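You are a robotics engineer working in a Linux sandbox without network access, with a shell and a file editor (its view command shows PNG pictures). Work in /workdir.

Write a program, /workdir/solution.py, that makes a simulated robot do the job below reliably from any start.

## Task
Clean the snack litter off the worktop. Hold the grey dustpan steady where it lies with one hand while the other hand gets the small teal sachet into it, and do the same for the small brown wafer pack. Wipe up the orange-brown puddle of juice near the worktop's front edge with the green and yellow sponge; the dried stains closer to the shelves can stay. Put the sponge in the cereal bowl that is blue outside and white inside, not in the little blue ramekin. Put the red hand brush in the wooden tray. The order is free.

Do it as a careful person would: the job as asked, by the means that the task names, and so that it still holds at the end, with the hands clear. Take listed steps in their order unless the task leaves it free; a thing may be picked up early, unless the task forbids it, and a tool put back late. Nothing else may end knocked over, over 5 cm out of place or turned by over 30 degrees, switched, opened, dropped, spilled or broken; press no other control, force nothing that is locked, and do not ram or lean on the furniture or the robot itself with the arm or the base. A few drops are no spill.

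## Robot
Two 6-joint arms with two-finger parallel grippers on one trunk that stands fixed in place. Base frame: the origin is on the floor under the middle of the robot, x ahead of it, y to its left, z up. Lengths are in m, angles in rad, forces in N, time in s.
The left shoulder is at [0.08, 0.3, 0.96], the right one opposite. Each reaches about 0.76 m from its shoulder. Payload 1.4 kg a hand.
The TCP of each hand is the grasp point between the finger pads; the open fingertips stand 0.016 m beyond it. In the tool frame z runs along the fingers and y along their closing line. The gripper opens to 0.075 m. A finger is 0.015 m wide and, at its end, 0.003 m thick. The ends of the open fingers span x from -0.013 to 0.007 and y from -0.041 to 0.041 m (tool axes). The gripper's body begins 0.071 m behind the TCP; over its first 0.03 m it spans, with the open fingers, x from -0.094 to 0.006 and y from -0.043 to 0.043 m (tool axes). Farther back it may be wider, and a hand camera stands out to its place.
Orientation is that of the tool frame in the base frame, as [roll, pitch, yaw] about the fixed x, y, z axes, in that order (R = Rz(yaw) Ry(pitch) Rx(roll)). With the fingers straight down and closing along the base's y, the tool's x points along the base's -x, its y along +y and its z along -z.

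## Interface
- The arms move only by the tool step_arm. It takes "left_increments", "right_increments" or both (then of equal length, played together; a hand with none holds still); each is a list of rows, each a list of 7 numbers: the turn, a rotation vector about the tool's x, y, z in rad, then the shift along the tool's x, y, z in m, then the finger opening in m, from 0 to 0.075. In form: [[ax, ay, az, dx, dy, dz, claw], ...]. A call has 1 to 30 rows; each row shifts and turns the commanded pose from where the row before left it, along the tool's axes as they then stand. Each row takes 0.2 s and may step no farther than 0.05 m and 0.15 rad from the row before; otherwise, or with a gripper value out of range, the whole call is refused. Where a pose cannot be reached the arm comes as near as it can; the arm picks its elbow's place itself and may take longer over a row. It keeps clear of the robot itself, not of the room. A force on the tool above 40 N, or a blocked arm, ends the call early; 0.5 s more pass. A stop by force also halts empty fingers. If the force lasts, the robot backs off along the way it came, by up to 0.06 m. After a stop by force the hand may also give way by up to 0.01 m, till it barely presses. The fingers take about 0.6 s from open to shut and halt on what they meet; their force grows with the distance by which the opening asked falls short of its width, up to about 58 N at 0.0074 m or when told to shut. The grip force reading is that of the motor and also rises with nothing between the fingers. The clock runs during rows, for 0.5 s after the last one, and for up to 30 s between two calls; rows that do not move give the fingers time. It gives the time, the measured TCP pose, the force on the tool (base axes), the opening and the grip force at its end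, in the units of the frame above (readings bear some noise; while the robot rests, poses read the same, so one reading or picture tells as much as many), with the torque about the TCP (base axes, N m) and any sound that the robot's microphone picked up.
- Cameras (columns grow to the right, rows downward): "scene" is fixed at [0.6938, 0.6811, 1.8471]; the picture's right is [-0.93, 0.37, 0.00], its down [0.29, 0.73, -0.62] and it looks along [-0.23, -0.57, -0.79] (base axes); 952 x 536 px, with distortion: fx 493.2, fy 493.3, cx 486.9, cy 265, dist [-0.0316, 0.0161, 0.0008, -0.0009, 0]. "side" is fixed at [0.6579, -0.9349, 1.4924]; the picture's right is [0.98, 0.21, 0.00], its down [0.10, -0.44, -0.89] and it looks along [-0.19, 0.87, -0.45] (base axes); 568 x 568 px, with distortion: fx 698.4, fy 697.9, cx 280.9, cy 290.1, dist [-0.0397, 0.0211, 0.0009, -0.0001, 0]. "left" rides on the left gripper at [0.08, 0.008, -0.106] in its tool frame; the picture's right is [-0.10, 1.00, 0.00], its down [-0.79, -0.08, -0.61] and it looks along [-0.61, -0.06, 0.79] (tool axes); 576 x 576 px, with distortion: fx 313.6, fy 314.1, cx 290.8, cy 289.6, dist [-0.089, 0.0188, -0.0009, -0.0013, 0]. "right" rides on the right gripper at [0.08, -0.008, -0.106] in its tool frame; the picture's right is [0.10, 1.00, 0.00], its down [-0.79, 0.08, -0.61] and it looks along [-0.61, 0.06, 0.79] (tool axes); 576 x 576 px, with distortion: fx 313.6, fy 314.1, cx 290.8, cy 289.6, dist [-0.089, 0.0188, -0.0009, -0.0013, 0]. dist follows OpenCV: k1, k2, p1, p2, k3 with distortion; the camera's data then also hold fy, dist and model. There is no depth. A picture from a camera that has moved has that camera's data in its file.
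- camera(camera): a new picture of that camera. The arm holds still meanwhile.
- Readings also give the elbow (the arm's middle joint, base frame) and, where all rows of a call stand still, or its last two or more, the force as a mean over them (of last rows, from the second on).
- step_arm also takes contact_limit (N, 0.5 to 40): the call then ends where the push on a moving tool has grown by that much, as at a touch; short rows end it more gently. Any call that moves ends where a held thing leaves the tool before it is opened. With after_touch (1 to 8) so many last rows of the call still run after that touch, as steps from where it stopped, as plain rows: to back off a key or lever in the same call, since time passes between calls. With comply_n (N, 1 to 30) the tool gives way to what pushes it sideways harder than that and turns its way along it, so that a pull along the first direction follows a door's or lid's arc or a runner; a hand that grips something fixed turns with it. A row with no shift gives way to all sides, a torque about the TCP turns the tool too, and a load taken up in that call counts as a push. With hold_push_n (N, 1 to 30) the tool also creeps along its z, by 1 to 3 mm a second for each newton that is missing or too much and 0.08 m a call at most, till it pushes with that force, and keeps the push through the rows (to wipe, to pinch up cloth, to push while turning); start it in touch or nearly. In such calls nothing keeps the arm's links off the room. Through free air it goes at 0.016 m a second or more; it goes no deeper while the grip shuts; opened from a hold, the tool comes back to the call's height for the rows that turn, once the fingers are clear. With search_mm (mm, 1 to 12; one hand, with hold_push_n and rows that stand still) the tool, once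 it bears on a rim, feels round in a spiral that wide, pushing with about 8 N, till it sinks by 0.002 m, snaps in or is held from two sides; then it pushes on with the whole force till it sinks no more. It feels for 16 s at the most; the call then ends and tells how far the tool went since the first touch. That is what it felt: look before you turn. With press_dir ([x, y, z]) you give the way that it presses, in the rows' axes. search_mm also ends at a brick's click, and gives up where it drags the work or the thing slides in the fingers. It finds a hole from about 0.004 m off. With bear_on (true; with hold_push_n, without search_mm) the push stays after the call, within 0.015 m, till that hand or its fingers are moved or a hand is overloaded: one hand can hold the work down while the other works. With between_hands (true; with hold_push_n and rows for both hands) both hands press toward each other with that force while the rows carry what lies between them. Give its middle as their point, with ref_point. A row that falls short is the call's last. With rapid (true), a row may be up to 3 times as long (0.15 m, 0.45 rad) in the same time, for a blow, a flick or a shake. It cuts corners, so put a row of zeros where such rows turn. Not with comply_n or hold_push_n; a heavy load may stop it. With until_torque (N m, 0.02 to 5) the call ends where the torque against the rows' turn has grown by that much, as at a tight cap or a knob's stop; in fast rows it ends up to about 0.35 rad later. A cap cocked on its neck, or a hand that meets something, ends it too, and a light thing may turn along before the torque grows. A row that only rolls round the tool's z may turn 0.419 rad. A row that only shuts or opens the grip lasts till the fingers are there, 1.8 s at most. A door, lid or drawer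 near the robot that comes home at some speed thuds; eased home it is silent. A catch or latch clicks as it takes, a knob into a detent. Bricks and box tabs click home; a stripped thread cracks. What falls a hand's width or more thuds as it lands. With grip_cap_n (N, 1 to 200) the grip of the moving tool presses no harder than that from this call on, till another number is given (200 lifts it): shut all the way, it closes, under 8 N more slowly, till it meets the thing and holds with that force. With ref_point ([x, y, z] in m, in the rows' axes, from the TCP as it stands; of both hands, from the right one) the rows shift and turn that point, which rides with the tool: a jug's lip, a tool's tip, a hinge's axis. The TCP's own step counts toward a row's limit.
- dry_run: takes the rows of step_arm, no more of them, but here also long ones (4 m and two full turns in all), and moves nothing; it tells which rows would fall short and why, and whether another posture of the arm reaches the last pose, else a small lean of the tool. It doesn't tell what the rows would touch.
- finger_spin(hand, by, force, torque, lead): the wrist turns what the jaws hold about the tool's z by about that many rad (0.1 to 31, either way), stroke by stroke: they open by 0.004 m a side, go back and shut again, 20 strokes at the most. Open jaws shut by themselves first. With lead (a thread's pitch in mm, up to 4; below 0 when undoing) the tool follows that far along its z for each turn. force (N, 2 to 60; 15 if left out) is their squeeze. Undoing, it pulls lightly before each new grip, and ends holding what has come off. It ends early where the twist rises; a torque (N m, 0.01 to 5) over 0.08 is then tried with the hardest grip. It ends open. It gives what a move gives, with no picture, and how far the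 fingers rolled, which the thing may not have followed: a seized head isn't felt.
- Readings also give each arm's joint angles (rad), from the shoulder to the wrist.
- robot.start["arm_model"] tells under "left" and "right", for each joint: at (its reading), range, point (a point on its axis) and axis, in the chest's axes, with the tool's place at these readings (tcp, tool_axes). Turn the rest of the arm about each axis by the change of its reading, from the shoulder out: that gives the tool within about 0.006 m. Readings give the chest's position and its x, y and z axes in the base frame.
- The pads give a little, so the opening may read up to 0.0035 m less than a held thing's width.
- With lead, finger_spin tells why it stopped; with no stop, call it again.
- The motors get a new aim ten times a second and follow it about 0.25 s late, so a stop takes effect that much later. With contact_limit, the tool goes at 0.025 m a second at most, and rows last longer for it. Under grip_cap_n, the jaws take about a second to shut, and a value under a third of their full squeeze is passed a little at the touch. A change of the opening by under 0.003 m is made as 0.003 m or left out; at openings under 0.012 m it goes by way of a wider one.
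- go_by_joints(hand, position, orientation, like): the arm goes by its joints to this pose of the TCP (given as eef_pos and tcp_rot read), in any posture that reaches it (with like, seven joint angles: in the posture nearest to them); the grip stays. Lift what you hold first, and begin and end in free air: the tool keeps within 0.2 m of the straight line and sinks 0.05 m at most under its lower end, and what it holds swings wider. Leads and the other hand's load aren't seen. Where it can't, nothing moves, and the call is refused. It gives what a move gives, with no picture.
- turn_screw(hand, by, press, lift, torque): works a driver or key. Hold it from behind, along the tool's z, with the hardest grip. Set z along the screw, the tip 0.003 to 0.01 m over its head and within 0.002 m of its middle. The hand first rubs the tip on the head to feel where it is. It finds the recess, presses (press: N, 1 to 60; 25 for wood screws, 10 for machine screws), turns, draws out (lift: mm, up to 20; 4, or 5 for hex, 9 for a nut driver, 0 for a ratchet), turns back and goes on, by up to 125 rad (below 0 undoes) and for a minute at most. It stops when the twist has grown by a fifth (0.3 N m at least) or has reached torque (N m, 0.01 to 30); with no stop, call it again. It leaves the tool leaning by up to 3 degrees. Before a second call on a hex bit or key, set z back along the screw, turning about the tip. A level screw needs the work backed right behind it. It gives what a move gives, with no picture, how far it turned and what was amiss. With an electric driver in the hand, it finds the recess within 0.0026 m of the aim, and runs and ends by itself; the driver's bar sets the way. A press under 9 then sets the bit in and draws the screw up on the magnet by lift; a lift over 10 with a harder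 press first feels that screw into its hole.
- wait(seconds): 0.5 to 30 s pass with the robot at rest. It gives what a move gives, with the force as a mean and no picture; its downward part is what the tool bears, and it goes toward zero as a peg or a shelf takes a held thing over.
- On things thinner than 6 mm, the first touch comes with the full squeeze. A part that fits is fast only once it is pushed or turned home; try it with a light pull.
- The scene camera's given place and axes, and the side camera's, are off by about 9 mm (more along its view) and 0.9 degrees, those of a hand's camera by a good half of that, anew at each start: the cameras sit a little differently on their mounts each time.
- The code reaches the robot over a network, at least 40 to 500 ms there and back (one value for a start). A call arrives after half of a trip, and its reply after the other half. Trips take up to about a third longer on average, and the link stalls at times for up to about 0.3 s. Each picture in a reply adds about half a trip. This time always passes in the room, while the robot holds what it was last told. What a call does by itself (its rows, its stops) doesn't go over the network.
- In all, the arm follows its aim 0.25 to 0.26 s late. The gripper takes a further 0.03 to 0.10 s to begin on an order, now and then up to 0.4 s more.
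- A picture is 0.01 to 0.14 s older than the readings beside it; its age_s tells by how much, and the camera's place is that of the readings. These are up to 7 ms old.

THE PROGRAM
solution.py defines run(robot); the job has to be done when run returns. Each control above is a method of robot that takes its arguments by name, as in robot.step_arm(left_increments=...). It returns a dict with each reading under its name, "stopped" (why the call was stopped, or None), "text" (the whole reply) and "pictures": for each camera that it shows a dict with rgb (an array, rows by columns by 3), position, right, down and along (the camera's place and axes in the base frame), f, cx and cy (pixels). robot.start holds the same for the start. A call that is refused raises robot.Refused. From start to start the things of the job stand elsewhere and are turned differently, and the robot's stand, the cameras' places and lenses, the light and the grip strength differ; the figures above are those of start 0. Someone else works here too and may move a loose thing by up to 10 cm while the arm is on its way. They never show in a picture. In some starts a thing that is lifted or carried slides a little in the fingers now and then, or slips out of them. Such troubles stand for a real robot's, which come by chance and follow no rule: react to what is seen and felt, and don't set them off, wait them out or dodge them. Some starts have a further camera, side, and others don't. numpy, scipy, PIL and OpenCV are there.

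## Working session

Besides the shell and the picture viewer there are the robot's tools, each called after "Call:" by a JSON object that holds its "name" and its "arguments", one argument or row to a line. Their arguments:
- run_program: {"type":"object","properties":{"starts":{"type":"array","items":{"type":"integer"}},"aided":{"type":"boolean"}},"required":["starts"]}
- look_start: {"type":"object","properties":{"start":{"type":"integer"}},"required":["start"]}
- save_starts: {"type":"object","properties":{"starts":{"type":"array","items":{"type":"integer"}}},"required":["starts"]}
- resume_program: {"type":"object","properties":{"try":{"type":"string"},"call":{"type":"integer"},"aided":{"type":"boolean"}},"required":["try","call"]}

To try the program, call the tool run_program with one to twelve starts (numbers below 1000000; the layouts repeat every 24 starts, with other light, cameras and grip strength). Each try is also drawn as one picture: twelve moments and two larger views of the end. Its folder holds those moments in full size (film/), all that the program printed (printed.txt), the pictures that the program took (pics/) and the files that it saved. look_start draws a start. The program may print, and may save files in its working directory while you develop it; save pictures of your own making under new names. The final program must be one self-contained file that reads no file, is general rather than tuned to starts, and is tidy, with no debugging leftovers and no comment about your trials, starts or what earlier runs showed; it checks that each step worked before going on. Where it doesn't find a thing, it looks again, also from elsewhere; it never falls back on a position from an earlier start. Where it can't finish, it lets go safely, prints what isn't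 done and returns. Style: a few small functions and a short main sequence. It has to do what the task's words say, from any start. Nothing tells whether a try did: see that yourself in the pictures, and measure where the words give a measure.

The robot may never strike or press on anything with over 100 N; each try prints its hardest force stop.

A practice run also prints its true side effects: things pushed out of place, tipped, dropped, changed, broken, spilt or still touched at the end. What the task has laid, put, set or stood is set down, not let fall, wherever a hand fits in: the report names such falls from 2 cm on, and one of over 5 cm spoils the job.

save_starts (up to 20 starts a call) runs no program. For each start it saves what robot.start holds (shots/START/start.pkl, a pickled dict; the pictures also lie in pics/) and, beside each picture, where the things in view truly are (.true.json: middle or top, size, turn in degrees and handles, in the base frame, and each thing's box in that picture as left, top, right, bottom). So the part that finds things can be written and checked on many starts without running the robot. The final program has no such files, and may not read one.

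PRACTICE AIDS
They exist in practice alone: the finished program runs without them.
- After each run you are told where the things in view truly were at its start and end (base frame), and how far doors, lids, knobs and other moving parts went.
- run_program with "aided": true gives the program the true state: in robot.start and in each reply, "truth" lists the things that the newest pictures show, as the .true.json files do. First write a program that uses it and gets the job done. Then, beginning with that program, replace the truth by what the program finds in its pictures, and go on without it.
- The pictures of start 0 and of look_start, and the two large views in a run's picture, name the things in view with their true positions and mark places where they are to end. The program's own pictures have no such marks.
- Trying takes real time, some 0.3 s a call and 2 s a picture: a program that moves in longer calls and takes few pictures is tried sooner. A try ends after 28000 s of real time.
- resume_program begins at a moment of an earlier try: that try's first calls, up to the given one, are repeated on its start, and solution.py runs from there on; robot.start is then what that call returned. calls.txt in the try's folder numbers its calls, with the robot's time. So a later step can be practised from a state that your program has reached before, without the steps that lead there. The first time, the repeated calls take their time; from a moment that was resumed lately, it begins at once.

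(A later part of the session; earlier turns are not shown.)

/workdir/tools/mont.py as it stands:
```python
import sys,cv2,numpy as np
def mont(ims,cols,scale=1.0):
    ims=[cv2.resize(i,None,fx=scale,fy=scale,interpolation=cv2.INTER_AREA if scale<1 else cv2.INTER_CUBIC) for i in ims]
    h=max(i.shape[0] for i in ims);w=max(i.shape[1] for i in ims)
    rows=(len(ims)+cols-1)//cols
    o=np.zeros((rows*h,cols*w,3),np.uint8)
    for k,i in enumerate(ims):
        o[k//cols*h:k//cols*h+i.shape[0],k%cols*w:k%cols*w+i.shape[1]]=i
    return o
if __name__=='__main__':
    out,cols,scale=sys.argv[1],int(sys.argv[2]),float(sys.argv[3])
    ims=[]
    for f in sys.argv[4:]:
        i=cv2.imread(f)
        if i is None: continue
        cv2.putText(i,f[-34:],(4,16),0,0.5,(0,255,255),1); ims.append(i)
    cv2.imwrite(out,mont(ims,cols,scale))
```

```bash
cd /workdir; python3 - <<'E'
import json,glob,pickle
for s in range(12,24):
    t={}
    for f in glob.glob(f'shots/{s}/pics/*.true.json'):
        for x in json.load(open(f))['things']: t[x['name']]=x
    st=pickle.load(open(f'shots/{s}/start.pkl','rb'))
    print('---',s,list(st['pictures']),st['left_eef_pos'],st['right_eef_pos'],st['chest position'],st['pictures']['scene']['position'],st['pictures']['scene']['f'])
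    for n,x in t.items():
        if n in('flour scoop','kitchen scale tare button','ramekin','kitchen scale'): continue
        print('  ',n,x['centre'],x.get('yaw'),x.get('tilt'),x.get('handles',''))
E
python3 tools/mont.py view/a.png 3 0.68 shots/{7,8,9,10,11,12,13,14,15,16,17,18,19,20,21,22,23}/pics/000_scene.png
```

```text
--- 12 ['scene', 'right', 'left', 'side'] [0.2987, 0.246, 1.0338] [0.238, -0.4613, 1.0345] [-0.0001, -0.0002, 0.9599] [ 0.3182 -0.6854  1.8268] 541.7
   dustpan [0.542, 0.05, 0.912] 0.0 0 [[0.423, 0.05, 0.929]]
   mint sachet [0.571, 0.267, 0.913] 63.0 0 
   wafer pack [0.517, 0.339, 0.927] 177.0 0 
   sponge [0.454, 0.442, 0.896] None None 
   cereal bowl [0.657, 0.416, 0.914] -89.0 0 
   hand brush [0.625, -0.127, 0.919] -178.0 0 [[0.709, -0.125, 0.943]]
   wooden tray [0.585, -0.33, 0.911] 0.0 0 [[0.36, -0.33, 0.936], [0.809, -0.33, 0.936]]
--- 13 ['scene', 'right', 'left', 'side'] [0.3058, 0.3016, 1.0328] [0.2396, -0.4646, 1.035] [-0.0001, -0.0001, 0.9602] [ 0.5923 -0.9383  1.6789] 471.1
   dustpan [0.534, -0.034, 0.912] 3.0 0 [[0.416, -0.041, 0.929]]
   mint sachet [0.591, 0.155, 0.913] 168.0 0 
   wafer pack [0.723, 0.217, 0.927] -5.0 0 
   sponge [0.451, 0.375, 0.896] None None 
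   cereal bowl [0.601, 0.305, 0.914] -97.0 0 
   hand brush [0.479, -0.225, 0.919] 0.0 0 [[0.394, -0.225, 0.943]]
   wooden tray [0.585, -0.43, 0.911] 0.0 0 [[0.36, -0.43, 0.936], [0.809, -0.43, 0.936]]
--- 14 ['scene', 'right', 'left', 'side'] [0.3187, 0.3001, 1.0324] [0.2367, -0.4633, 1.0346] [-0.0002, 0.0, 0.9599] [0.7155 0.7438 2.2195] 671.2
   dustpan [0.542, -0.05, 0.912] 0.0 0 [[0.423, -0.05, 0.929]]
   mint sachet [0.533, 0.184, 0.913] 30.0 0 
   wafer pack [0.643, 0.149, 0.927] -140.0 0 
   sponge [0.416, 0.397, 0.896] None None 
   cereal bowl [0.67, 0.273, 0.914] -170.0 0 
   hand brush [0.479, -0.225, 0.919] 0.0 0 [[0.394, -0.225, 0.943]]
   wooden tray [0.585, -0.43, 0.911] 0.0 0 [[0.36, -0.43, 0.936], [0.809, -0.43, 0.936]]
--- 15 ['scene', 'right', 'left', 'side'] [0.3055, 0.2998, 1.0333] [0.2383, -0.4602, 1.0343] [-0.0001, 0.0001, 0.9601] [0.0203 0.4853 1.928 ] 490.8
   dustpan [0.542, 0.1, 0.912] 0.0 0 [[0.423, 0.1, 0.929]]
   mint sachet [0.525, 0.307, 0.913] 149.0 0 
   wafer pack [0.623, 0.257, 0.927] -19.0 0 
   sponge [0.411, 0.554, 0.896] None None 
   cereal bowl [0.5, -0.78, 0.914] -90.0 0 
   hand brush [0.587, -0.069, 0.919] -176.0 0 [[0.672, -0.063, 0.943]]
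   wooden tray [0.585, -0.28, 0.911] 0.0 0 [[0.36, -0.28, 0.936], [0.809, -0.28, 0.936]]
--- 16 ['scene', 'right', 'left', 'side'] [0.3053, 0.2997, 1.033] [0.2369, -0.4628, 1.0345] [-0.0, -0.0001, 0.9601] [0.7439 0.836  1.6062] 553.5
   dustpan [0.542, 0.05, 0.912] 0.0 0 [[0.423, 0.05, 0.929]]
   mint sachet [0.599, 0.235, 0.913] -132.0 0 
   wafer pack [0.679, 0.218, 0.927] -146.0 0 
   sponge [0.441, 0.414, 0.896] None None 
   cereal bowl [0.644, 0.368, 0.914] 108.0 0 
   hand brush [0.554, -0.128, 0.919] -178.0 0 [[0.638, -0.125, 0.943]]
   wooden tray [0.585, -0.33, 0.911] 0.0 0 [[0.36, -0.33, 0.936], [0.809, -0.33, 0.936]]
--- 17 ['scene', 'right', 'left', 'side'] [0.3069, 0.2984, 1.0328] [0.2351, -0.461, 1.0338] [0.0001, -0.0, 0.9601] [ 0.6955 -1.0722  1.9827] 604.2
   dustpan [0.492, 0.0, 0.912] 0.0 0 [[0.373, 0.0, 0.929]]
   mint sachet [0.522, 0.175, 0.913] 143.0 0 
   wafer pack [0.676, 0.18, 0.927] -154.0 0 
   sponge [0.423, 0.482, 0.896] None None 
   cereal bowl [0.632, 0.352, 0.914] 84.0 0 
   hand brush [0.429, -0.175, 0.919] 0.0 0 [[0.344, -0.175, 0.943]]
   wooden tray [0.535, -0.38, 0.911] 0.0 0 [[0.31, -0.38, 0.936], [0.759, -0.38, 0.936]]
--- 18 ['scene', 'right', 'left', 'side'] [0.3062, 0.2973, 1.033] [0.2376, -0.4642, 1.0351] [-0.0001, 0.0001, 0.96] [ 0.3736 -1.1431  1.8248] 704.9
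   dustpan [0.542, 0.05, 0.912] 0.0 0 [[0.423, 0.05, 0.929]]
   mint sachet [0.536, 0.201, 0.913] -89.0 0 
   wafer pack [0.695, 0.203, 0.927] -18.0 0 
   sponge [0.519, 0.417, 0.896] None None 
   cereal bowl [0.675, 0.365, 0.914] 111.0 0 
   hand brush [0.497, -0.121, 0.919] -1.0 0 [[0.413, -0.12, 0.943]]
   wooden tray [0.585, -0.33, 0.911] 0.0 0 [[0.36, -0.33, 0.936], [0.809, -0.33, 0.936]]
--- 19 ['scene', 'right', 'left', 'side'] [0.306, 0.2994, 1.033] [0.2374, -0.462, 1.0342] [-0.0, 0.0002, 0.96] [0.7179 0.7864 1.723 ] 539.0
   dustpan [0.548, -0.031, 0.912] 2.0 0 [[0.43, -0.035, 0.929]]
   mint sachet [0.533, 0.162, 0.913] 153.0 0 
   wafer pack [0.532, 0.235, 0.927] -12.0 0 
   sponge [0.42, 0.432, 0.896] None None 
   cereal bowl [0.642, 0.304, 0.914] -178.0 0 
   hand brush [0.646, -0.215, 0.919] 178.0 0 [[0.73, -0.217, 0.943]]
   wooden tray [0.585, -0.43, 0.911] 0.0 0 [[0.36, -0.43, 0.936], [0.809, -0.43, 0.936]]
--- 20 ['scene', 'right', 'left', 'side'] [0.3056, 0.3004, 1.0331] [0.2379, -0.4613, 1.0338] [0.0001, 0.0, 0.9599] [ 0.6076 -0.7029  1.8267] 438.6
   dustpan [0.487, 0.063, 0.912] -2.0 0 [[0.369, 0.066, 0.929]]
   mint sachet [0.525, 0.267, 0.913] 10.0 0 
   wafer pack [0.723, 0.199, 0.927] -5.0 0 
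   sponge [0.535, 0.47, 0.896] None None 
   cereal bowl [0.695, 0.359, 0.914] 95.0 0 
   hand brush [0.467, -0.122, 0.919] -5.0 0 [[0.382, -0.114, 0.943]]
   wooden tray [0.585, -0.33, 0.911] 0.0 0 [[0.36, -0.33, 0.936], [0.809, -0.33, 0.936]]
--- 21 ['scene', 'right', 'left', 'side'] [0.3065, 0.2982, 1.033] [0.237, -0.4621, 1.0339] [-0.0, 0.0001, 0.96] [ 0.5003 -0.6466  1.8574] 467.9
   dustpan [0.542, 0.1, 0.912] 0.0 0 [[0.423, 0.1, 0.929]]
   mint sachet [0.524, 0.318, 0.913] 127.0 0 
   wafer pack [0.73, 0.29, 0.927] -172.0 0 
   sponge [0.431, 0.613, 0.896] None None 
   cereal bowl [0.5, -0.78, 0.914] -90.0 0 
   hand brush [0.465, -0.053, 0.919] 0.0 0 [[0.38, -0.053, 0.943]]
   wooden tray [0.585, -0.28, 0.911] 0.0 0 [[0.36, -0.28, 0.936], [0.809, -0.28, 0.936]]
--- 22 ['scene', 'right', 'left', 'side'] [0.3057, 0.2995, 1.0325] [0.2366, -0.46, 1.0336] [-0.0001, -0.0001, 0.96] [0.7034 0.76   2.2417] 656.4
   dustpan [0.532, 0.002, 0.912] -2.0 0 [[0.414, 0.006, 0.929]]
   mint sachet [0.513, 0.214, 0.913] 14.0 0 
   wafer pack [0.623, 0.158, 0.927] -179.0 0 
   sponge [0.378, 0.455, 0.896] None None 
   cereal bowl [0.661, 0.328, 0.914] 76.0 0 
   hand brush [0.596, -0.171, 0.919] 179.0 0 [[0.68, -0.173, 0.943]]
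   wooden tray [0.535, -0.38, 0.911] 0.0 0 [[0.31, -0.38, 0.936], [0.759, -0.38, 0.936]]
--- 23 ['scene', 'right', 'left', 'side'] [0.3057, 0.3004, 1.0331] [0.238, -0.4629, 1.0348] [0.0, 0.0, 0.9601] [0.6958 0.7725 1.7701] 502.7
   dustpan [0.542, 0.05, 0.912] 0.0 0 [[0.423, 0.05, 0.929]]
   mint sachet [0.472, 0.209, 0.913] 53.0 0 
   wafer pack [0.726, 0.268, 0.927] -148.0 0 
   sponge [0.414, 0.45, 0.896] None None 
   cereal bowl [0.682, 0.39, 0.914] -12.0 0 
   hand brush [0.479, -0.125, 0.919] 0.0 0 [[0.394, -0.125, 0.943]]
   wooden tray [0.585, -0.33, 0.911] 0.0 0 [[0.36, -0.33, 0.936], [0.809, -0.33, 0.936]]
```

View /workdir/view/a.png

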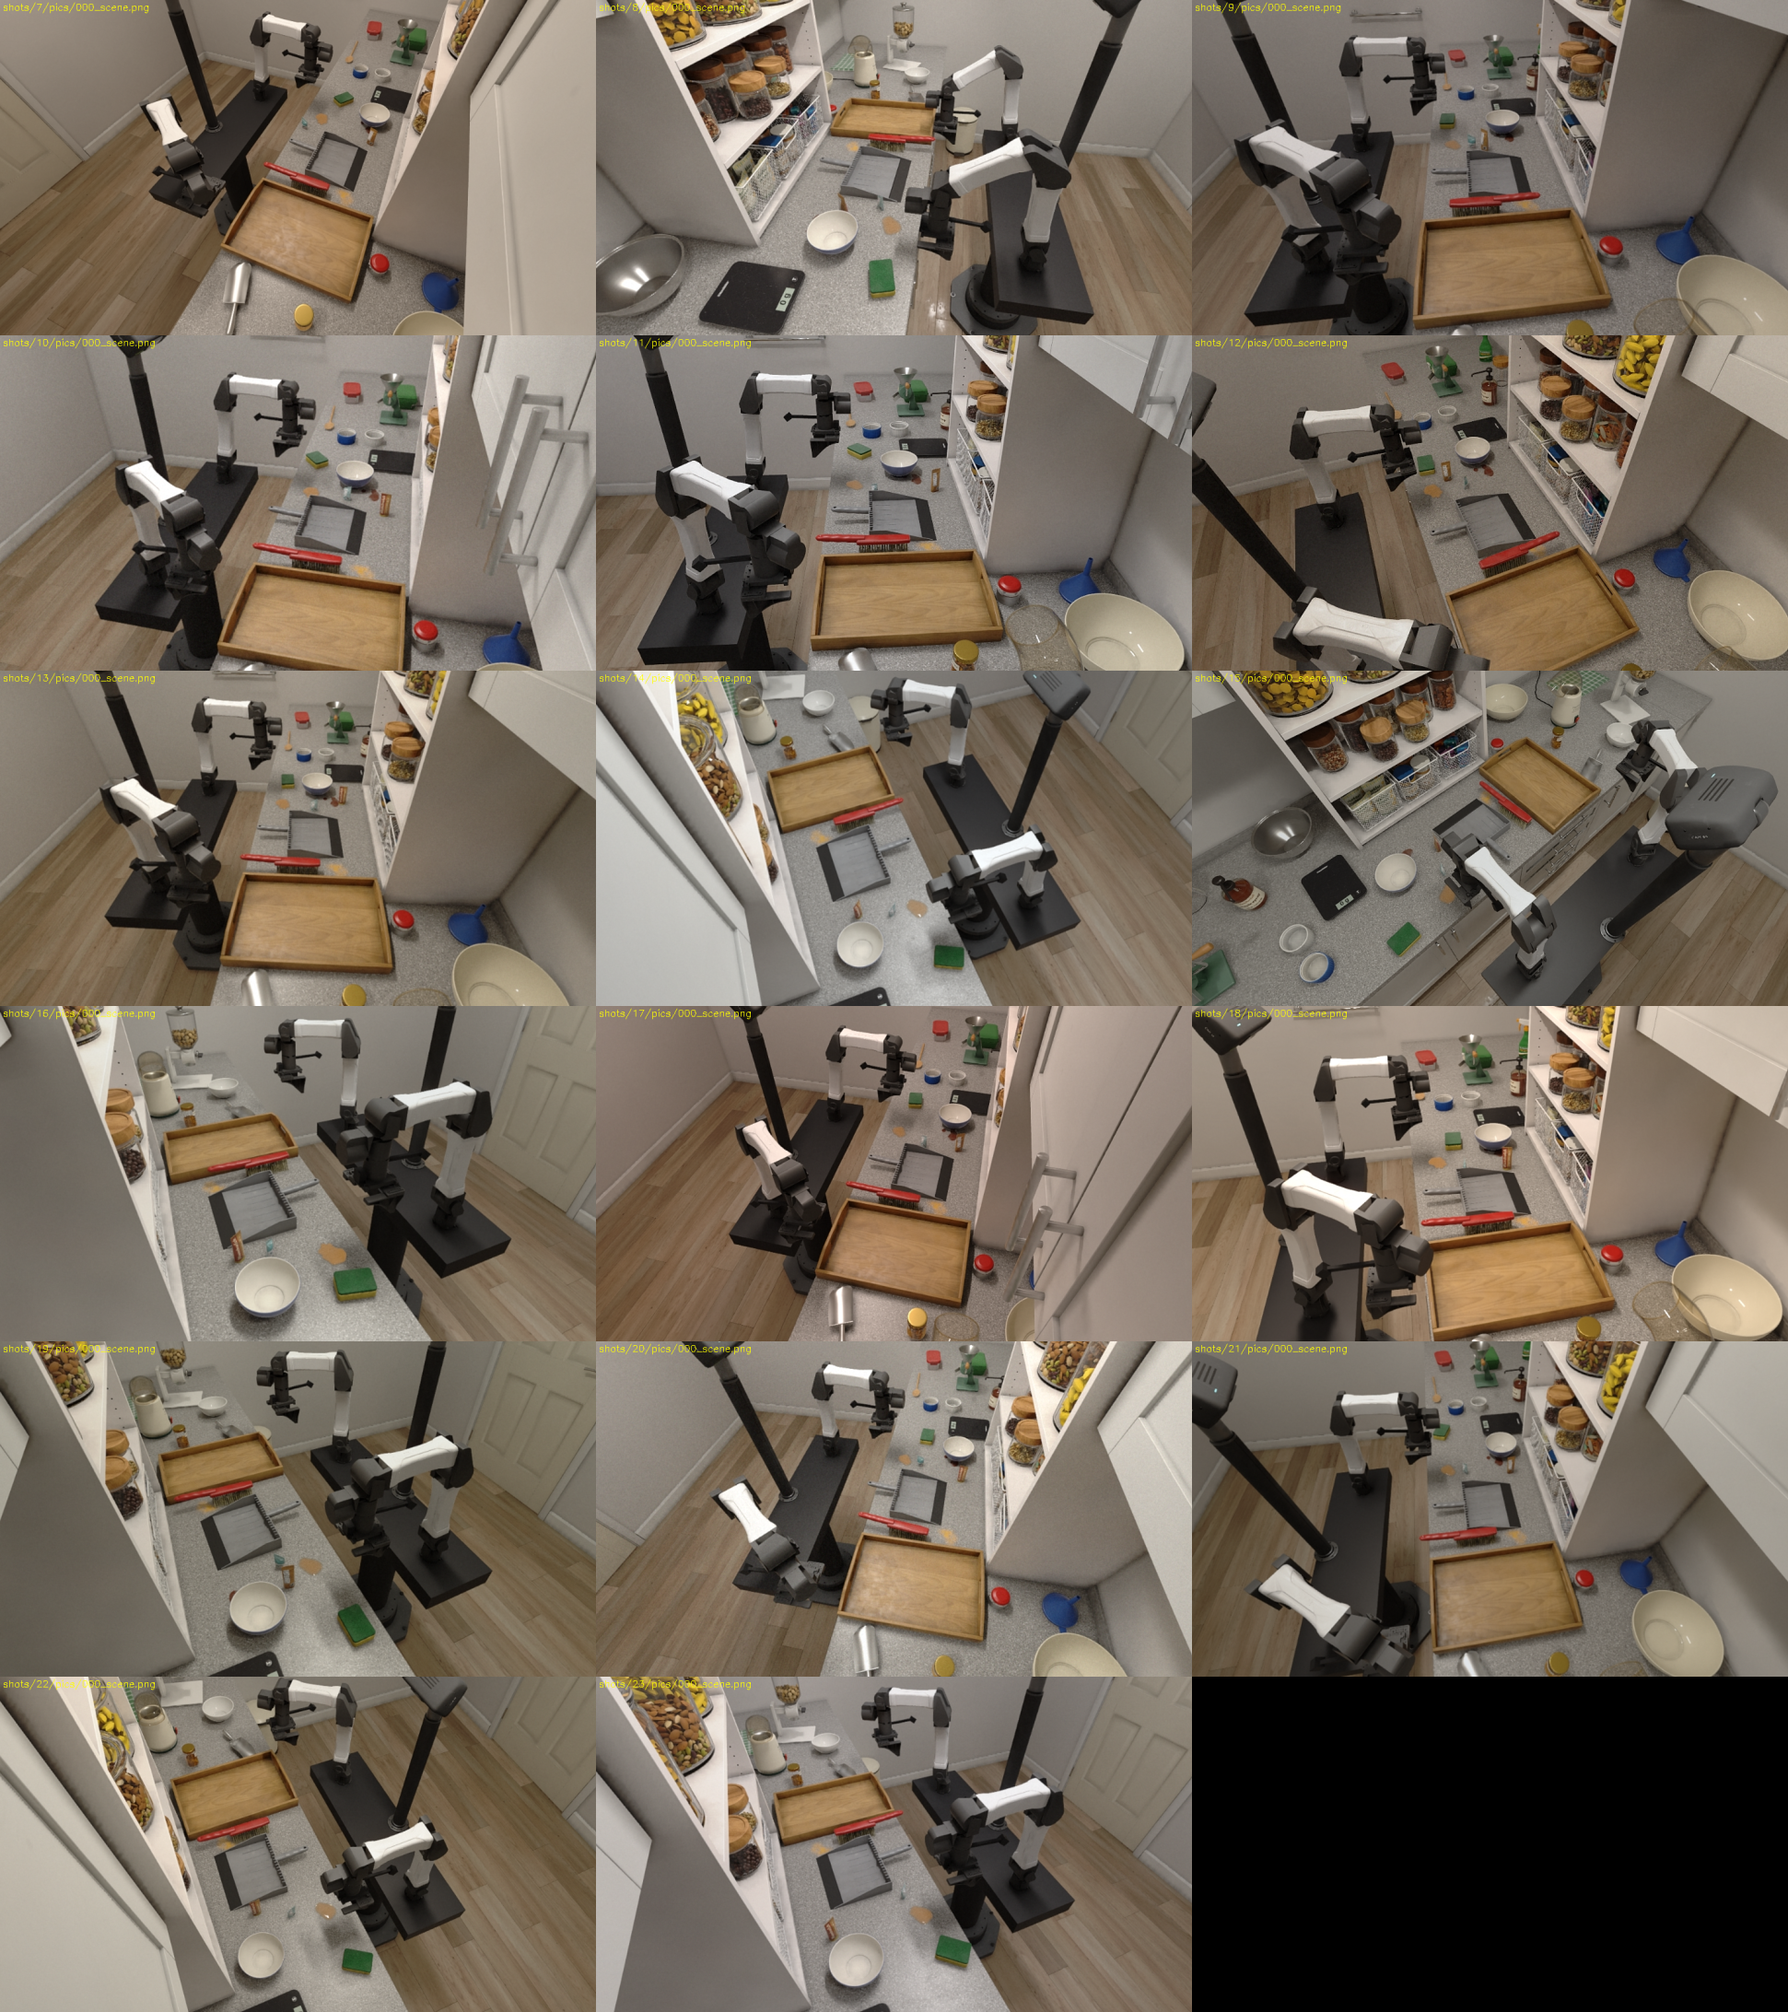

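```bash
cd /workdir
cat > tools/kin.py <<'E'
import numpy as np,pickle
from scipy.spatial.transform import Rotation as Rot
from scipy.optimize import least_squares
class Arm:
    def __init__(s,m,chest=(0,0,0.96)):
        k=[0,1,3,4,5,6]
        s.at=np.array(m['at'])[k]; s.rng=np.array(m['range'])[k]; s.pt=np.array(m['point'])[k]+chest; s.ax=np.array(m['axis'])[k]
        s.ax/=np.linalg.norm(s.ax,axis=1)[:,None]
        s.p=np.array(m['tcp'])+chest; s.R=Rot.from_matrix(np.array(m['tool_axes']).T).as_matrix()
    def fk(s,q):
        R=np.eye(3);t=np.zeros(3);pts=[];axs=[]
        for i in range(6):
            pts.append(R@s.pt[i]+t);axs.append(R@s.ax[i])
            r=Rot.from_rotvec(s.ax[i]*(q[i]-s.at[i])).as_matrix()
            t=t+R@(s.pt[i]-r@s.pt[i]);R=R@r
        return R@s.p+t,R@s.R,np.array(pts),np.array(axs)
    def ik(s,p,R,q0=None):
        q=s.at.copy() if q0 is None else q0.copy()
        for _ in range(60):
            pp,RR,pts,axs=s.fk(q)
            e=np.r_[p-pp,0.2*Rot.from_matrix(R@RR.T).as_rotvec()]
            if np.linalg.norm(e)<2e-4:break
            J=np.vstack([np.cross(axs,pp-pts).T,0.2*axs.T])
            dq=np.linalg.solve(J.T@J+1e-4*np.eye(6),J.T@e)
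            q=np.clip(q+np.clip(dq,-.3,.3),s.rng[:,0],s.rng[:,1])
        return q,np.linalg.norm(e)
def orient(az,tilt,roll=0):
    return Rot.from_euler('z',az).as_matrix()@Rot.from_euler('y',-tilt).as_matrix()@np.diag([-1.,1,-1])@Rot.from_euler('z',roll).as_matrix()
if __name__=='__main__':
    st=pickle.load(open('shots/0/start.pkl','rb'));a=Arm(st['arm_model']['left'])
    for roll in (0,45,90):
      print('roll',roll,' min tilt by x (cols) and z (rows)')
      xs=np.arange(0.3,0.82,0.04);print('     ',np.round(xs,2))
      for z in (0.89,0.92,0.96,1.0,1.05,1.1,1.15,1.2,1.3):
        row=[]
        for x in xs:
            ok=None
            for t in range(-20,100,5):
                q,e=a.ik(np.array([x,0.3,z]),orient(0,np.radians(t),np.radians(roll)))
                if e<1e-3: ok=t;break
            row.append(ok)
        print(z,row)
E
time python3 tools/kin.py
```

```text
roll 0  min tilt by x (cols) and z (rows)
      [0.3  0.34 0.38 0.42 0.46 0.5  0.54 0.58 0.62 0.66 0.7  0.74 0.78]
0.89 [-20, -20, -20, -15, -10, 0, 5, 15, 25, 35, 45, 55, 65]
0.92 [-20, -20, -15, -10, -5, 0, 10, 20, 25, 35, 45, 55, 65]
0.96 [-20, -15, -10, -5, 0, 5, 15, 25, 30, 40, 50, 60, 70]
1.0 [-5, -5, 0, 5, 10, 15, 20, 30, 35, 45, 50, 60, 70]
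1.05 [5, 5, 10, 10, 15, 20, 25, 35, 40, 50, 60, 65, 75]
1.1 [20, 20, 20, 20, 25, 30, 35, 40, 50, 55, 65, 75, 85]
1.15 [30, 30, 30, 30, 35, 40, 45, 50, 60, 65, 70, 80, 90]
1.2 [40, 40, 40, 40, 45, 50, 55, 60, 65, 75, 80, 90, None]
1.3 [60, 60, 60, 65, 65, 70, 75, 80, 85, 90, None, None, None]
roll 45  min tilt by x (cols) and z (rows)
      [0.3  0.34 0.38 0.42 0.46 0.5  0.54 0.58 0.62 0.66 0.7  0.74 0.78]
0.89 [-20, -20, -20, -15, -10, -5, 5, 15, 20, 30, 40, 50, 60]
0.92 [-20, -20, -15, -10, -5, 0, 5, 15, 25, 35, 40, 50, 65]
0.96 [-20, -15, -10, -5, 0, 5, 10, 20, 30, 35, 45, 55, 65]
1.0 [-5, -5, 0, 0, 5, 10, 15, 25, 35, 40, 50, 60, 70]
1.05 [5, 5, 10, 10, 15, 20, 25, 30, 40, 45, 55, 65, 75]
1.1 [20, 20, 20, 20, 25, 25, 35, 40, 45, 55, 60, 70, 80]
1.15 [30, 30, 30, 30, 35, 35, 40, 50, 55, 60, 70, 80, 90]
1.2 [40, 40, 40, 40, 40, 45, 50, 55, 65, 70, 80, 85, None]
1.3 [60, 60, 60, 60, 65, 65, 70, 75, 80, 90, 95, None, None]
roll 90  min tilt by x (cols) and z (rows)
      [0.3  0.34 0.38 0.42 0.46 0.5  0.54 0.58 0.62 0.66 0.7  0.74 0.78]
0.89 [-20, -20, -20, -20, -15, -5, 0, 5, 15, 25, 35, 45, 55]
0.92 [-20, -20, -20, -15, -10, -5, 0, 10, 15, 25, 35, 45, 55]
0.96 [-15, -15, -10, -10, -5, 0, 5, 15, 20, 30, 40, 50, 60]
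1.0 [-5, -5, -5, 0, 5, 5, 10, 20, 25, 35, 45, 50, 65]
1.05 [5, 5, 5, 10, 10, 15, 20, 25, 30, 40, 50, 60, 70]
1.1 [20, 15, 15, 20, 20, 25, 25, 35, 40, 45, 55, 65, 75]
1.15 [30, 25, 25, 25, 30, 30, 35, 40, 50, 55, 60, 70, 85]
1.2 [40, 35, 35, 35, 35, 40, 45, 50, 55, 65, 70, 80, 95]
1.3 [55, 55, 55, 55, 55, 60, 65, 70, 75, 80, 90, None, None]
real	0m37.793s
user	0m37.697s
sys	0m0.087s
```

```bash
cd /workdir; cat > solution.py <<'E'
import numpy as np, pickle, time
from scipy.spatial.transform import Rotation as Rot
def orient(az,tilt,roll=0):
    az,tilt,roll=np.radians([az,tilt,roll])
    return Rot.from_euler('z',az).as_matrix()@Rot.from_euler('y',-tilt).as_matrix()@np.diag([-1.,1,-1])@Rot.from_euler('z',roll).as_matrix()
LOG=[]
def pose(r,h): return np.array(r[h+'_eef_pos']),Rot.from_euler('xyz',r[h+'_tcp_rot']).as_matrix()
def rows(p0,R0,p1,R1,claw):
    rv=Rot.from_matrix(R0.T@R1).as_rotvec()
    n=int(max(1,np.ceil(np.linalg.norm(p1-p0)/0.03),np.ceil(np.linalg.norm(rv)/0.1)))
    out=[];R=R0
    for i in range(n):
        out.append([*(rv/n),*(R.T@(p1-p0)/n),claw]);R=R@Rot.from_rotvec(rv/n).as_matrix()
    return [[float(x) for x in r] for r in out]
def run(robot):
    r=robot.start
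    LOG.append(('start',r))
    cmd={h:pose(r,h) for h in('left','right')}
    def go(h,p,R,claw=0.075,cam=True):
        p=np.array(p,float)
        r=robot.step_arm(**{h+'_increments':rows(*cmd[h],p,R,claw)})
        cmd[h]=(p,R);pm,Rm=pose(r,h)
        print(h,'t',r['time_s'],'goal',p,'err mm',np.round((pm-p)*1000,1),'deg',np.round(np.degrees(Rot.from_matrix(Rm@R.T).as_rotvec()),1),'F',r[h+'_ft_force'],r['stopped'],list(r.get('pictures',{})))
        if cam:
            c=robot.camera(camera=h);LOG.append((h,c))
            if len(LOG)==2: print(r['text']);print(c['text']);print([k for k in c])
    go('left',[0.33,0.3,1.15],orient(0,35))
    for i in range(3): go('left',[0.33,0.3,1.15],orient(0,35),cam=False)
    go('left',[0.33,0.2,1.15],orient(-25,35))
    go('left',[0.33,0.4,1.15],orient(25,35))
    go('left',[0.40,0.3,1.08],orient(0,20))
    go('left',[0.45,0.3,1.03],orient(0,15))
    go('left',[0.45,0.3,1.03],orient(0,15,50))
    go('left',[0.45,0.3,1.03],orient(0,15,-50))
    go('left',[0.55,0.25,1.05],orient(-5,35))
    go('left',[0.65,0.25,1.08],orient(-5,55))
    go('left',[0.55,0.12,1.05],orient(-20,40))
    go('left',[0.33,0.3,1.15],orient(0,35))
    go('right',[0.33,-0.3,1.15],orient(0,35))
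    go('right',[0.33,-0.15,1.15],orient(30,35))
    go('right',[0.42,-0.12,1.06],orient(10,25))
    go('right',[0.42,0.03,1.04],orient(0,20))
    go('right',[0.55,-0.3,1.05],orient(0,35))
    go('right',[0.33,-0.3,1.15],orient(0,35),claw=0.0)
    LOG.append(('scene',robot.camera(camera='scene')))
    LOG.append(('side',robot.camera(camera='side')))
    pickle.dump(LOG,open('log.pkl','wb'))
E
```

```text
(no output)
```

Call:
{"name": "run_program", "arguments": {
  "starts": [0],
  "aided": true
}}

```text
start 0: the program ran to its end; ended at 43 s after 39 calls; force stops 0; side effects: sponge was laid on the spill, not wiped over it; picture: runs/003_start0/film.png
truly, at the start (base frame, m): dustpan middle [0.542, 0.05, 0.912], turned 0.0 degrees; mint sachet middle [0.44, 0.212, 0.913], turned -101.0 degrees; wafer pack middle [0.757, 0.257, 0.927], turned -99.0 degrees; sponge middle [0.457, 0.441, 0.896]; cereal bowl middle [0.648, 0.385, 0.914], turned -84.0 degrees; hand brush middle [0.507, -0.133, 0.919], turned 176.0 degrees; wooden tray middle [0.585, -0.33, 0.911], turned 0.0 degrees; flour scoop middle [0.48, -0.6, 0.901], turned -70.0 degrees
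truly, at the end (base frame, m): dustpan middle [0.542, 0.05, 0.912], turned 0.0 degrees; mint sachet middle [0.44, 0.212, 0.913], turned -101.0 degrees; wafer pack middle [0.757, 0.257, 0.927], turned -99.0 degrees; sponge middle [0.457, 0.441, 0.896]; cereal bowl middle [0.648, 0.385, 0.914], turned -84.0 degrees; hand brush middle [0.507, -0.133, 0.919], turned 176.0 degrees; wooden tray middle [0.585, -0.33, 0.911], turned 0.0 degrees; flour scoop middle [0.48, -0.6, 0.901], turned -70.0 degrees; jar lid middle [0.7, -0.58, 0.972], turned -90.0 degrees
truly, parts that move: kitchen scale tare button slides from 0 (shut) to 2 (open) mm: -0 at the start, -0 to -0 on the way, -0 at the end; dial turns from 0 (shut) to 355 (open) degrees: 0 at the start, 0 to 0 on the way, 0 at the end
 0.005, 3.135]
right_ft_force: [0.0, -0.5, -0.1]
right_ft_torque: [-0.01, 0.0, -0.01]
right_opening: 0.0749
right_finger_force: 0.0
right_joint angles: [-0.632, 0.023, 0.0, 1.585, 1.529, 1.567, -0.625]
right_elbow: [0.0809, -0.3151, 1.224]
left joints allow a turn about the tool's z of: [2.094, -2.094]
chest position: [-0.0001, -0.0, 0.96]
chest axes: [[1.0, 0.0, 0.0], [0.0, 1.0, 0.0], [0.0, 0.0, 1.0]]
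taken
['stopped', 'text', 'taken', 'truth', 'pictures']
left t 3.1 goal [0.33 0.3  1.15] err mm [-0.7 -0.2 -4.7] deg [ 0.   1.  -0.1] F [-1.0, 0.2, -2.3] None []
left t 3.9 goal [0.33 0.3  1.15] err mm [-0.6 -0.2 -4.6] deg [ 0.   1.  -0.1] F [0.4, 0.4, -2.0] None []
left t 4.7 goal [0.33 0.3  1.15] err mm [-0.6 -0.2 -4.6] deg [ 0.   1.  -0.1] F [1.0, 1.0, -2.9] None []
left t 6.3 goal [0.33 0.2  1.15] err mm [-2.7  1.9 -3.1] deg [0.3 0.6 0.5] F [-0.6, 1.4, -1.1] None []
left t 8.9 goal [0.33 0.4  1.15] err mm [-1.1 -1.3 -1.2] deg [-0.1  0.4 -0.6] F [1.8, -0.5, 2.3] None []
left t 10.9 goal [0.4  0.3  1.08] err mm [-0.6  2.1 -0.8] deg [ 0.3 -0.5  0.6] F [-4.8, 0.4, -3.2] None []
left t 12.4 goal [0.45 0.3  1.03] err mm [-2.8  0.7 -0.1] deg [0.1 0.1 0.2] F [-7.0, 0.1, -4.5] None []
left t 14.9 goal [0.45 0.3  1.03] err mm [ 0.4  0.8 -4.1] deg [-0.4  0.7  0.4] F [-1.1, 0.2, -1.2] None []
left t 19.4 goal [0.45 0.3  1.03] err mm [ 0.5  0.4 -3.8] deg [ 0.4  0.6 -0.5] F [1.3, -0.8, 0.3] None []
left t 22.4 goal [0.55 0.25 1.05] err mm [-3.4  3.4  1.3] deg [-0.  -0.   0.7] F [-10.4, 0.7, -5.2] None []
left t 23.9 goal [0.65 0.25 1.08] err mm [-4.9 -1.5  0.5] deg [-0.   0.4  0.1] F [-6.0, 1.4, -2.4] None []
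left t 26.0 goal [0.55 0.12 1.05] err mm [ 1.4  0.3 -5.9] deg [0.4 0.3 0.1] F [-7.0, 2.5, -5.1] None []
left t 29.1 goal [0.33 0.3  1.15] err mm [ 1.  -0.4 -3.6] deg [0.1 0.5 0. ] F [2.1, -1.9, 0.8] None []
right t 31.5 goal [ 0.33 -0.3   1.15] err mm [-1.4  0.  -4.5] deg [0.2 1.1 0.1] F [1.8, -2.3, 0.2] None []
right t 33.6 goal [ 0.33 -0.15  1.15] err mm [-1.5 -2.9 -0.5] deg [-0.   0.2 -0.5] F [-3.9, -1.5, -6.5] None []
right t 35.4 goal [ 0.42 -0.12  1.06] err mm [-2.6  1.3  1.2] deg [ 0.2 -0.1  0.7] F [-3.5, -2.0, -4.1] None []
right t 37.1 goal [0.42 0.03 1.04] err mm [ -1.6 -57.4  10.8] deg [ 0.7 -2.6  4.2] F [-6.5, -5.6, -5.3] None []
right t 40.2 goal [ 0.55 -0.3   1.05] err mm [ 20.  -48.1  14. ] deg [ 0.1 -2.4  3.6] F [1.7, 2.1, 0.3] None []
right t 42.8 goal [ 0.33 -0.3   1.15] err mm [ 20.6 -62.8   0.6] deg [ 0.1 -2.4  3.6] F [3.6, -0.3, 4.6] None []
```

```bash
cd /workdir; ls runs/003_start0 runs/003_start0/pics | head -80; head -40 runs/003_start0/printed.txt; cat runs/003_start0/calls.txt | cut -c1-200 | tail -12; python3 tools/mont.py view/a.png 4 0.8 $(ls runs/003_start0/pics/*_left.png runs/003_start0/pics/*_right.png | grep -v 000_)
```

```text
runs/003_start0:
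calls.txt
film
film.png
log.pkl
pics
printed.txt
solution.py

runs/003_start0/pics:
000_left.json
000_left.png
000_right.json
000_right.png
000_scene.json
000_scene.png
000_side.json
000_side.png
002_left.json
002_left.png
008_left.json
008_left.png
010_left.json
010_left.png
012_left.json
012_left.png
015_left.json
015_left.png
017_left.json
017_left.png
020_left.json
020_left.png
022_left.json
022_left.png
024_left.json
024_left.png
027_left.json
027_left.png
029_left.json
029_left.png
032_right.json
032_right.png
034_right.json
034_right.png
036_right.json
036_right.png
039_right.json
039_right.png
041_right.json
041_right.png
044_right.json
044_right.png
045_scene.json
045_scene.png
046_side.json
046_side.png
left t 2.0 goal [0.33 0.3  1.15] err mm [-0.7 -0.3 -4.8] deg [ 0.   1.1 -0.1] F [-1.1, 1.4, -4.4] None []
time_s: 2.0
left_eef_pos: [0.3293, 0.2997, 1.1452]
left_tcp_rot: [3.141, 0.592, 3.14]
left_ft_force: [-1.1, 1.4, -4.4]
left_ft_torque: [0.01, 0.0, -0.05]
left_opening: 0.0749
left_finger_force: 0.0
left_joint angles: [0.002, -0.195, 0.0, 1.368, 1.375, 1.571, 0.0]
left_elbow: [0.029, 0.3001, 1.219]
right_eef_pos: [0.2377, -0.4611, 1.0342]
right_tcp_rot: [3.141, 0.005, 3.135]
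right_ft_force: [0.0, -0.5, -0.1]
right_ft_torque: [-0.01, 0.0, -0.01]
right_opening: 0.0749
right_finger_force: 0.0
right_joint angles: [-0.632, 0.023, 0.0, 1.585, 1.529, 1.567, -0.625]
right_elbow: [0.0809, -0.3151, 1.224]
left joints allow a turn about the tool's z of: [2.094, -2.094]
chest position: [-0.0001, -0.0, 0.96]
chest axes: [[1.0, 0.0, 0.0], [0.0, 1.0, 0.0], [0.0, 0.0, 1.0]]
taken
['stopped', 'text', 'taken', 'truth', 'pictures']
left t 3.1 goal [0.33 0.3  1.15] err mm [-0.7 -0.2 -4.7] deg [ 0.   1.  -0.1] F [-1.0, 0.2, -2.3] None []
left t 3.9 goal [0.33 0.3  1.15] err mm [-0.6 -0.2 -4.6] deg [ 0.   1.  -0.1] F [0.4, 0.4, -2.0] None []
left t 4.7 goal [0.33 0.3  1.15] err mm [-0.6 -0.2 -4.6] deg [ 0.   1.  -0.1] F [1.0, 1.0, -2.9] None []
left t 6.3 goal [0.33 0.2  1.15] err mm [-2.7  1.9 -3.1] deg [0.3 0.6 0.5] F [-0.6, 1.4, -1.1] None []
left t 8.9 goal [0.33 0.4  1.15] err mm [-1.1 -1.3 -1.2] deg [-0.1  0.4 -0.6] F [1.8, -0.5, 2.3] None []
left t 10.9 goal [0.4  0.3  1.08] err mm [-0.6  2.1 -0.8] deg [ 0.3 -0.5  0.6] F [-4.8, 0.4, -3.2] None []
left t 12.4 goal [0.45 0.3  1.03] err mm [-2.8  0.7 -0.1] deg [0.1 0.1 0.2] F [-7.0, 0.1, -4.5] None []
left t 14.9 goal [0.45 0.3  1.03] err mm [ 0.4  0.8 -4.1] deg [-0.4  0.7  0.4] F [-1.1, 0.2, -1.2] None []
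left t 19.4 goal [0.45 0.3  1.03] err mm [ 0.5  0.4 -3.8] deg [ 0.4  0.6 -0.5] F [1.3, -0.8, 0.3] None []
left t 22.4 goal [0.55 0.25 1.05] err mm [-3.4  3.4  1.3] deg [-0.  -0.   0.7] F [-10.4, 0.7, -5.2] None []
left t 23.9 goal [0.65 0.25 1.08] err mm [-4.9 -1.5  0.5] deg [-0.   0.4  0.1] F [-6.0, 1.4, -2.4] None []
left t 26.0 goal [0.55 0.12 1.05] err mm [ 1.4  0.3 -5.9] deg [0.4 0.3 0.1] F [-7.0, 2.5, -5.1] None []
left t 29.1 goal [0.33 0.3  1.15] err mm [ 1.  -0.4 -3.6] deg [0.1 0.5 0. ] F [2.1, -1.9, 0.8] None []
right t 31.5 goal [ 0.33 -0.3   1.15] err mm [-1.4  0.  -4.5] deg [0.2 1.1 0.1] F [1.8, -2.3, 0.2] None []
right t 33.6 goal [ 0.33 -0.15  1.15] err mm [-1.5 -2.9 -0.5] deg [-0.   0.2 -0.5] F [-3.9, -1.5, -6.5] None []
right t 35.4 goal [ 0.42 -0.12  1.06] err mm [-2.6  1.3  1.2] deg [ 0.2 -0.1  0.7] F [-3.5, -2.0, -4.1] None []
right t 37.1 goal [0.42 0.03 1.04] err mm [ -1.6 -57.4  10.8] deg [ 0.7 -2.6  4.2] F [-6.5, -5.6, -5.3] None []
28 33.6 s step_arm
29 33.7 s camera
30 35.4 s step_arm
31 35.5 s camera
32 37.1 s step_arm
33 37.2 s camera
34 40.2 s step_arm
35 40.4 s camera
36 42.8 s step_arm
37 43.0 s camera
38 43.1 s camera
39 43.3 s camera
```

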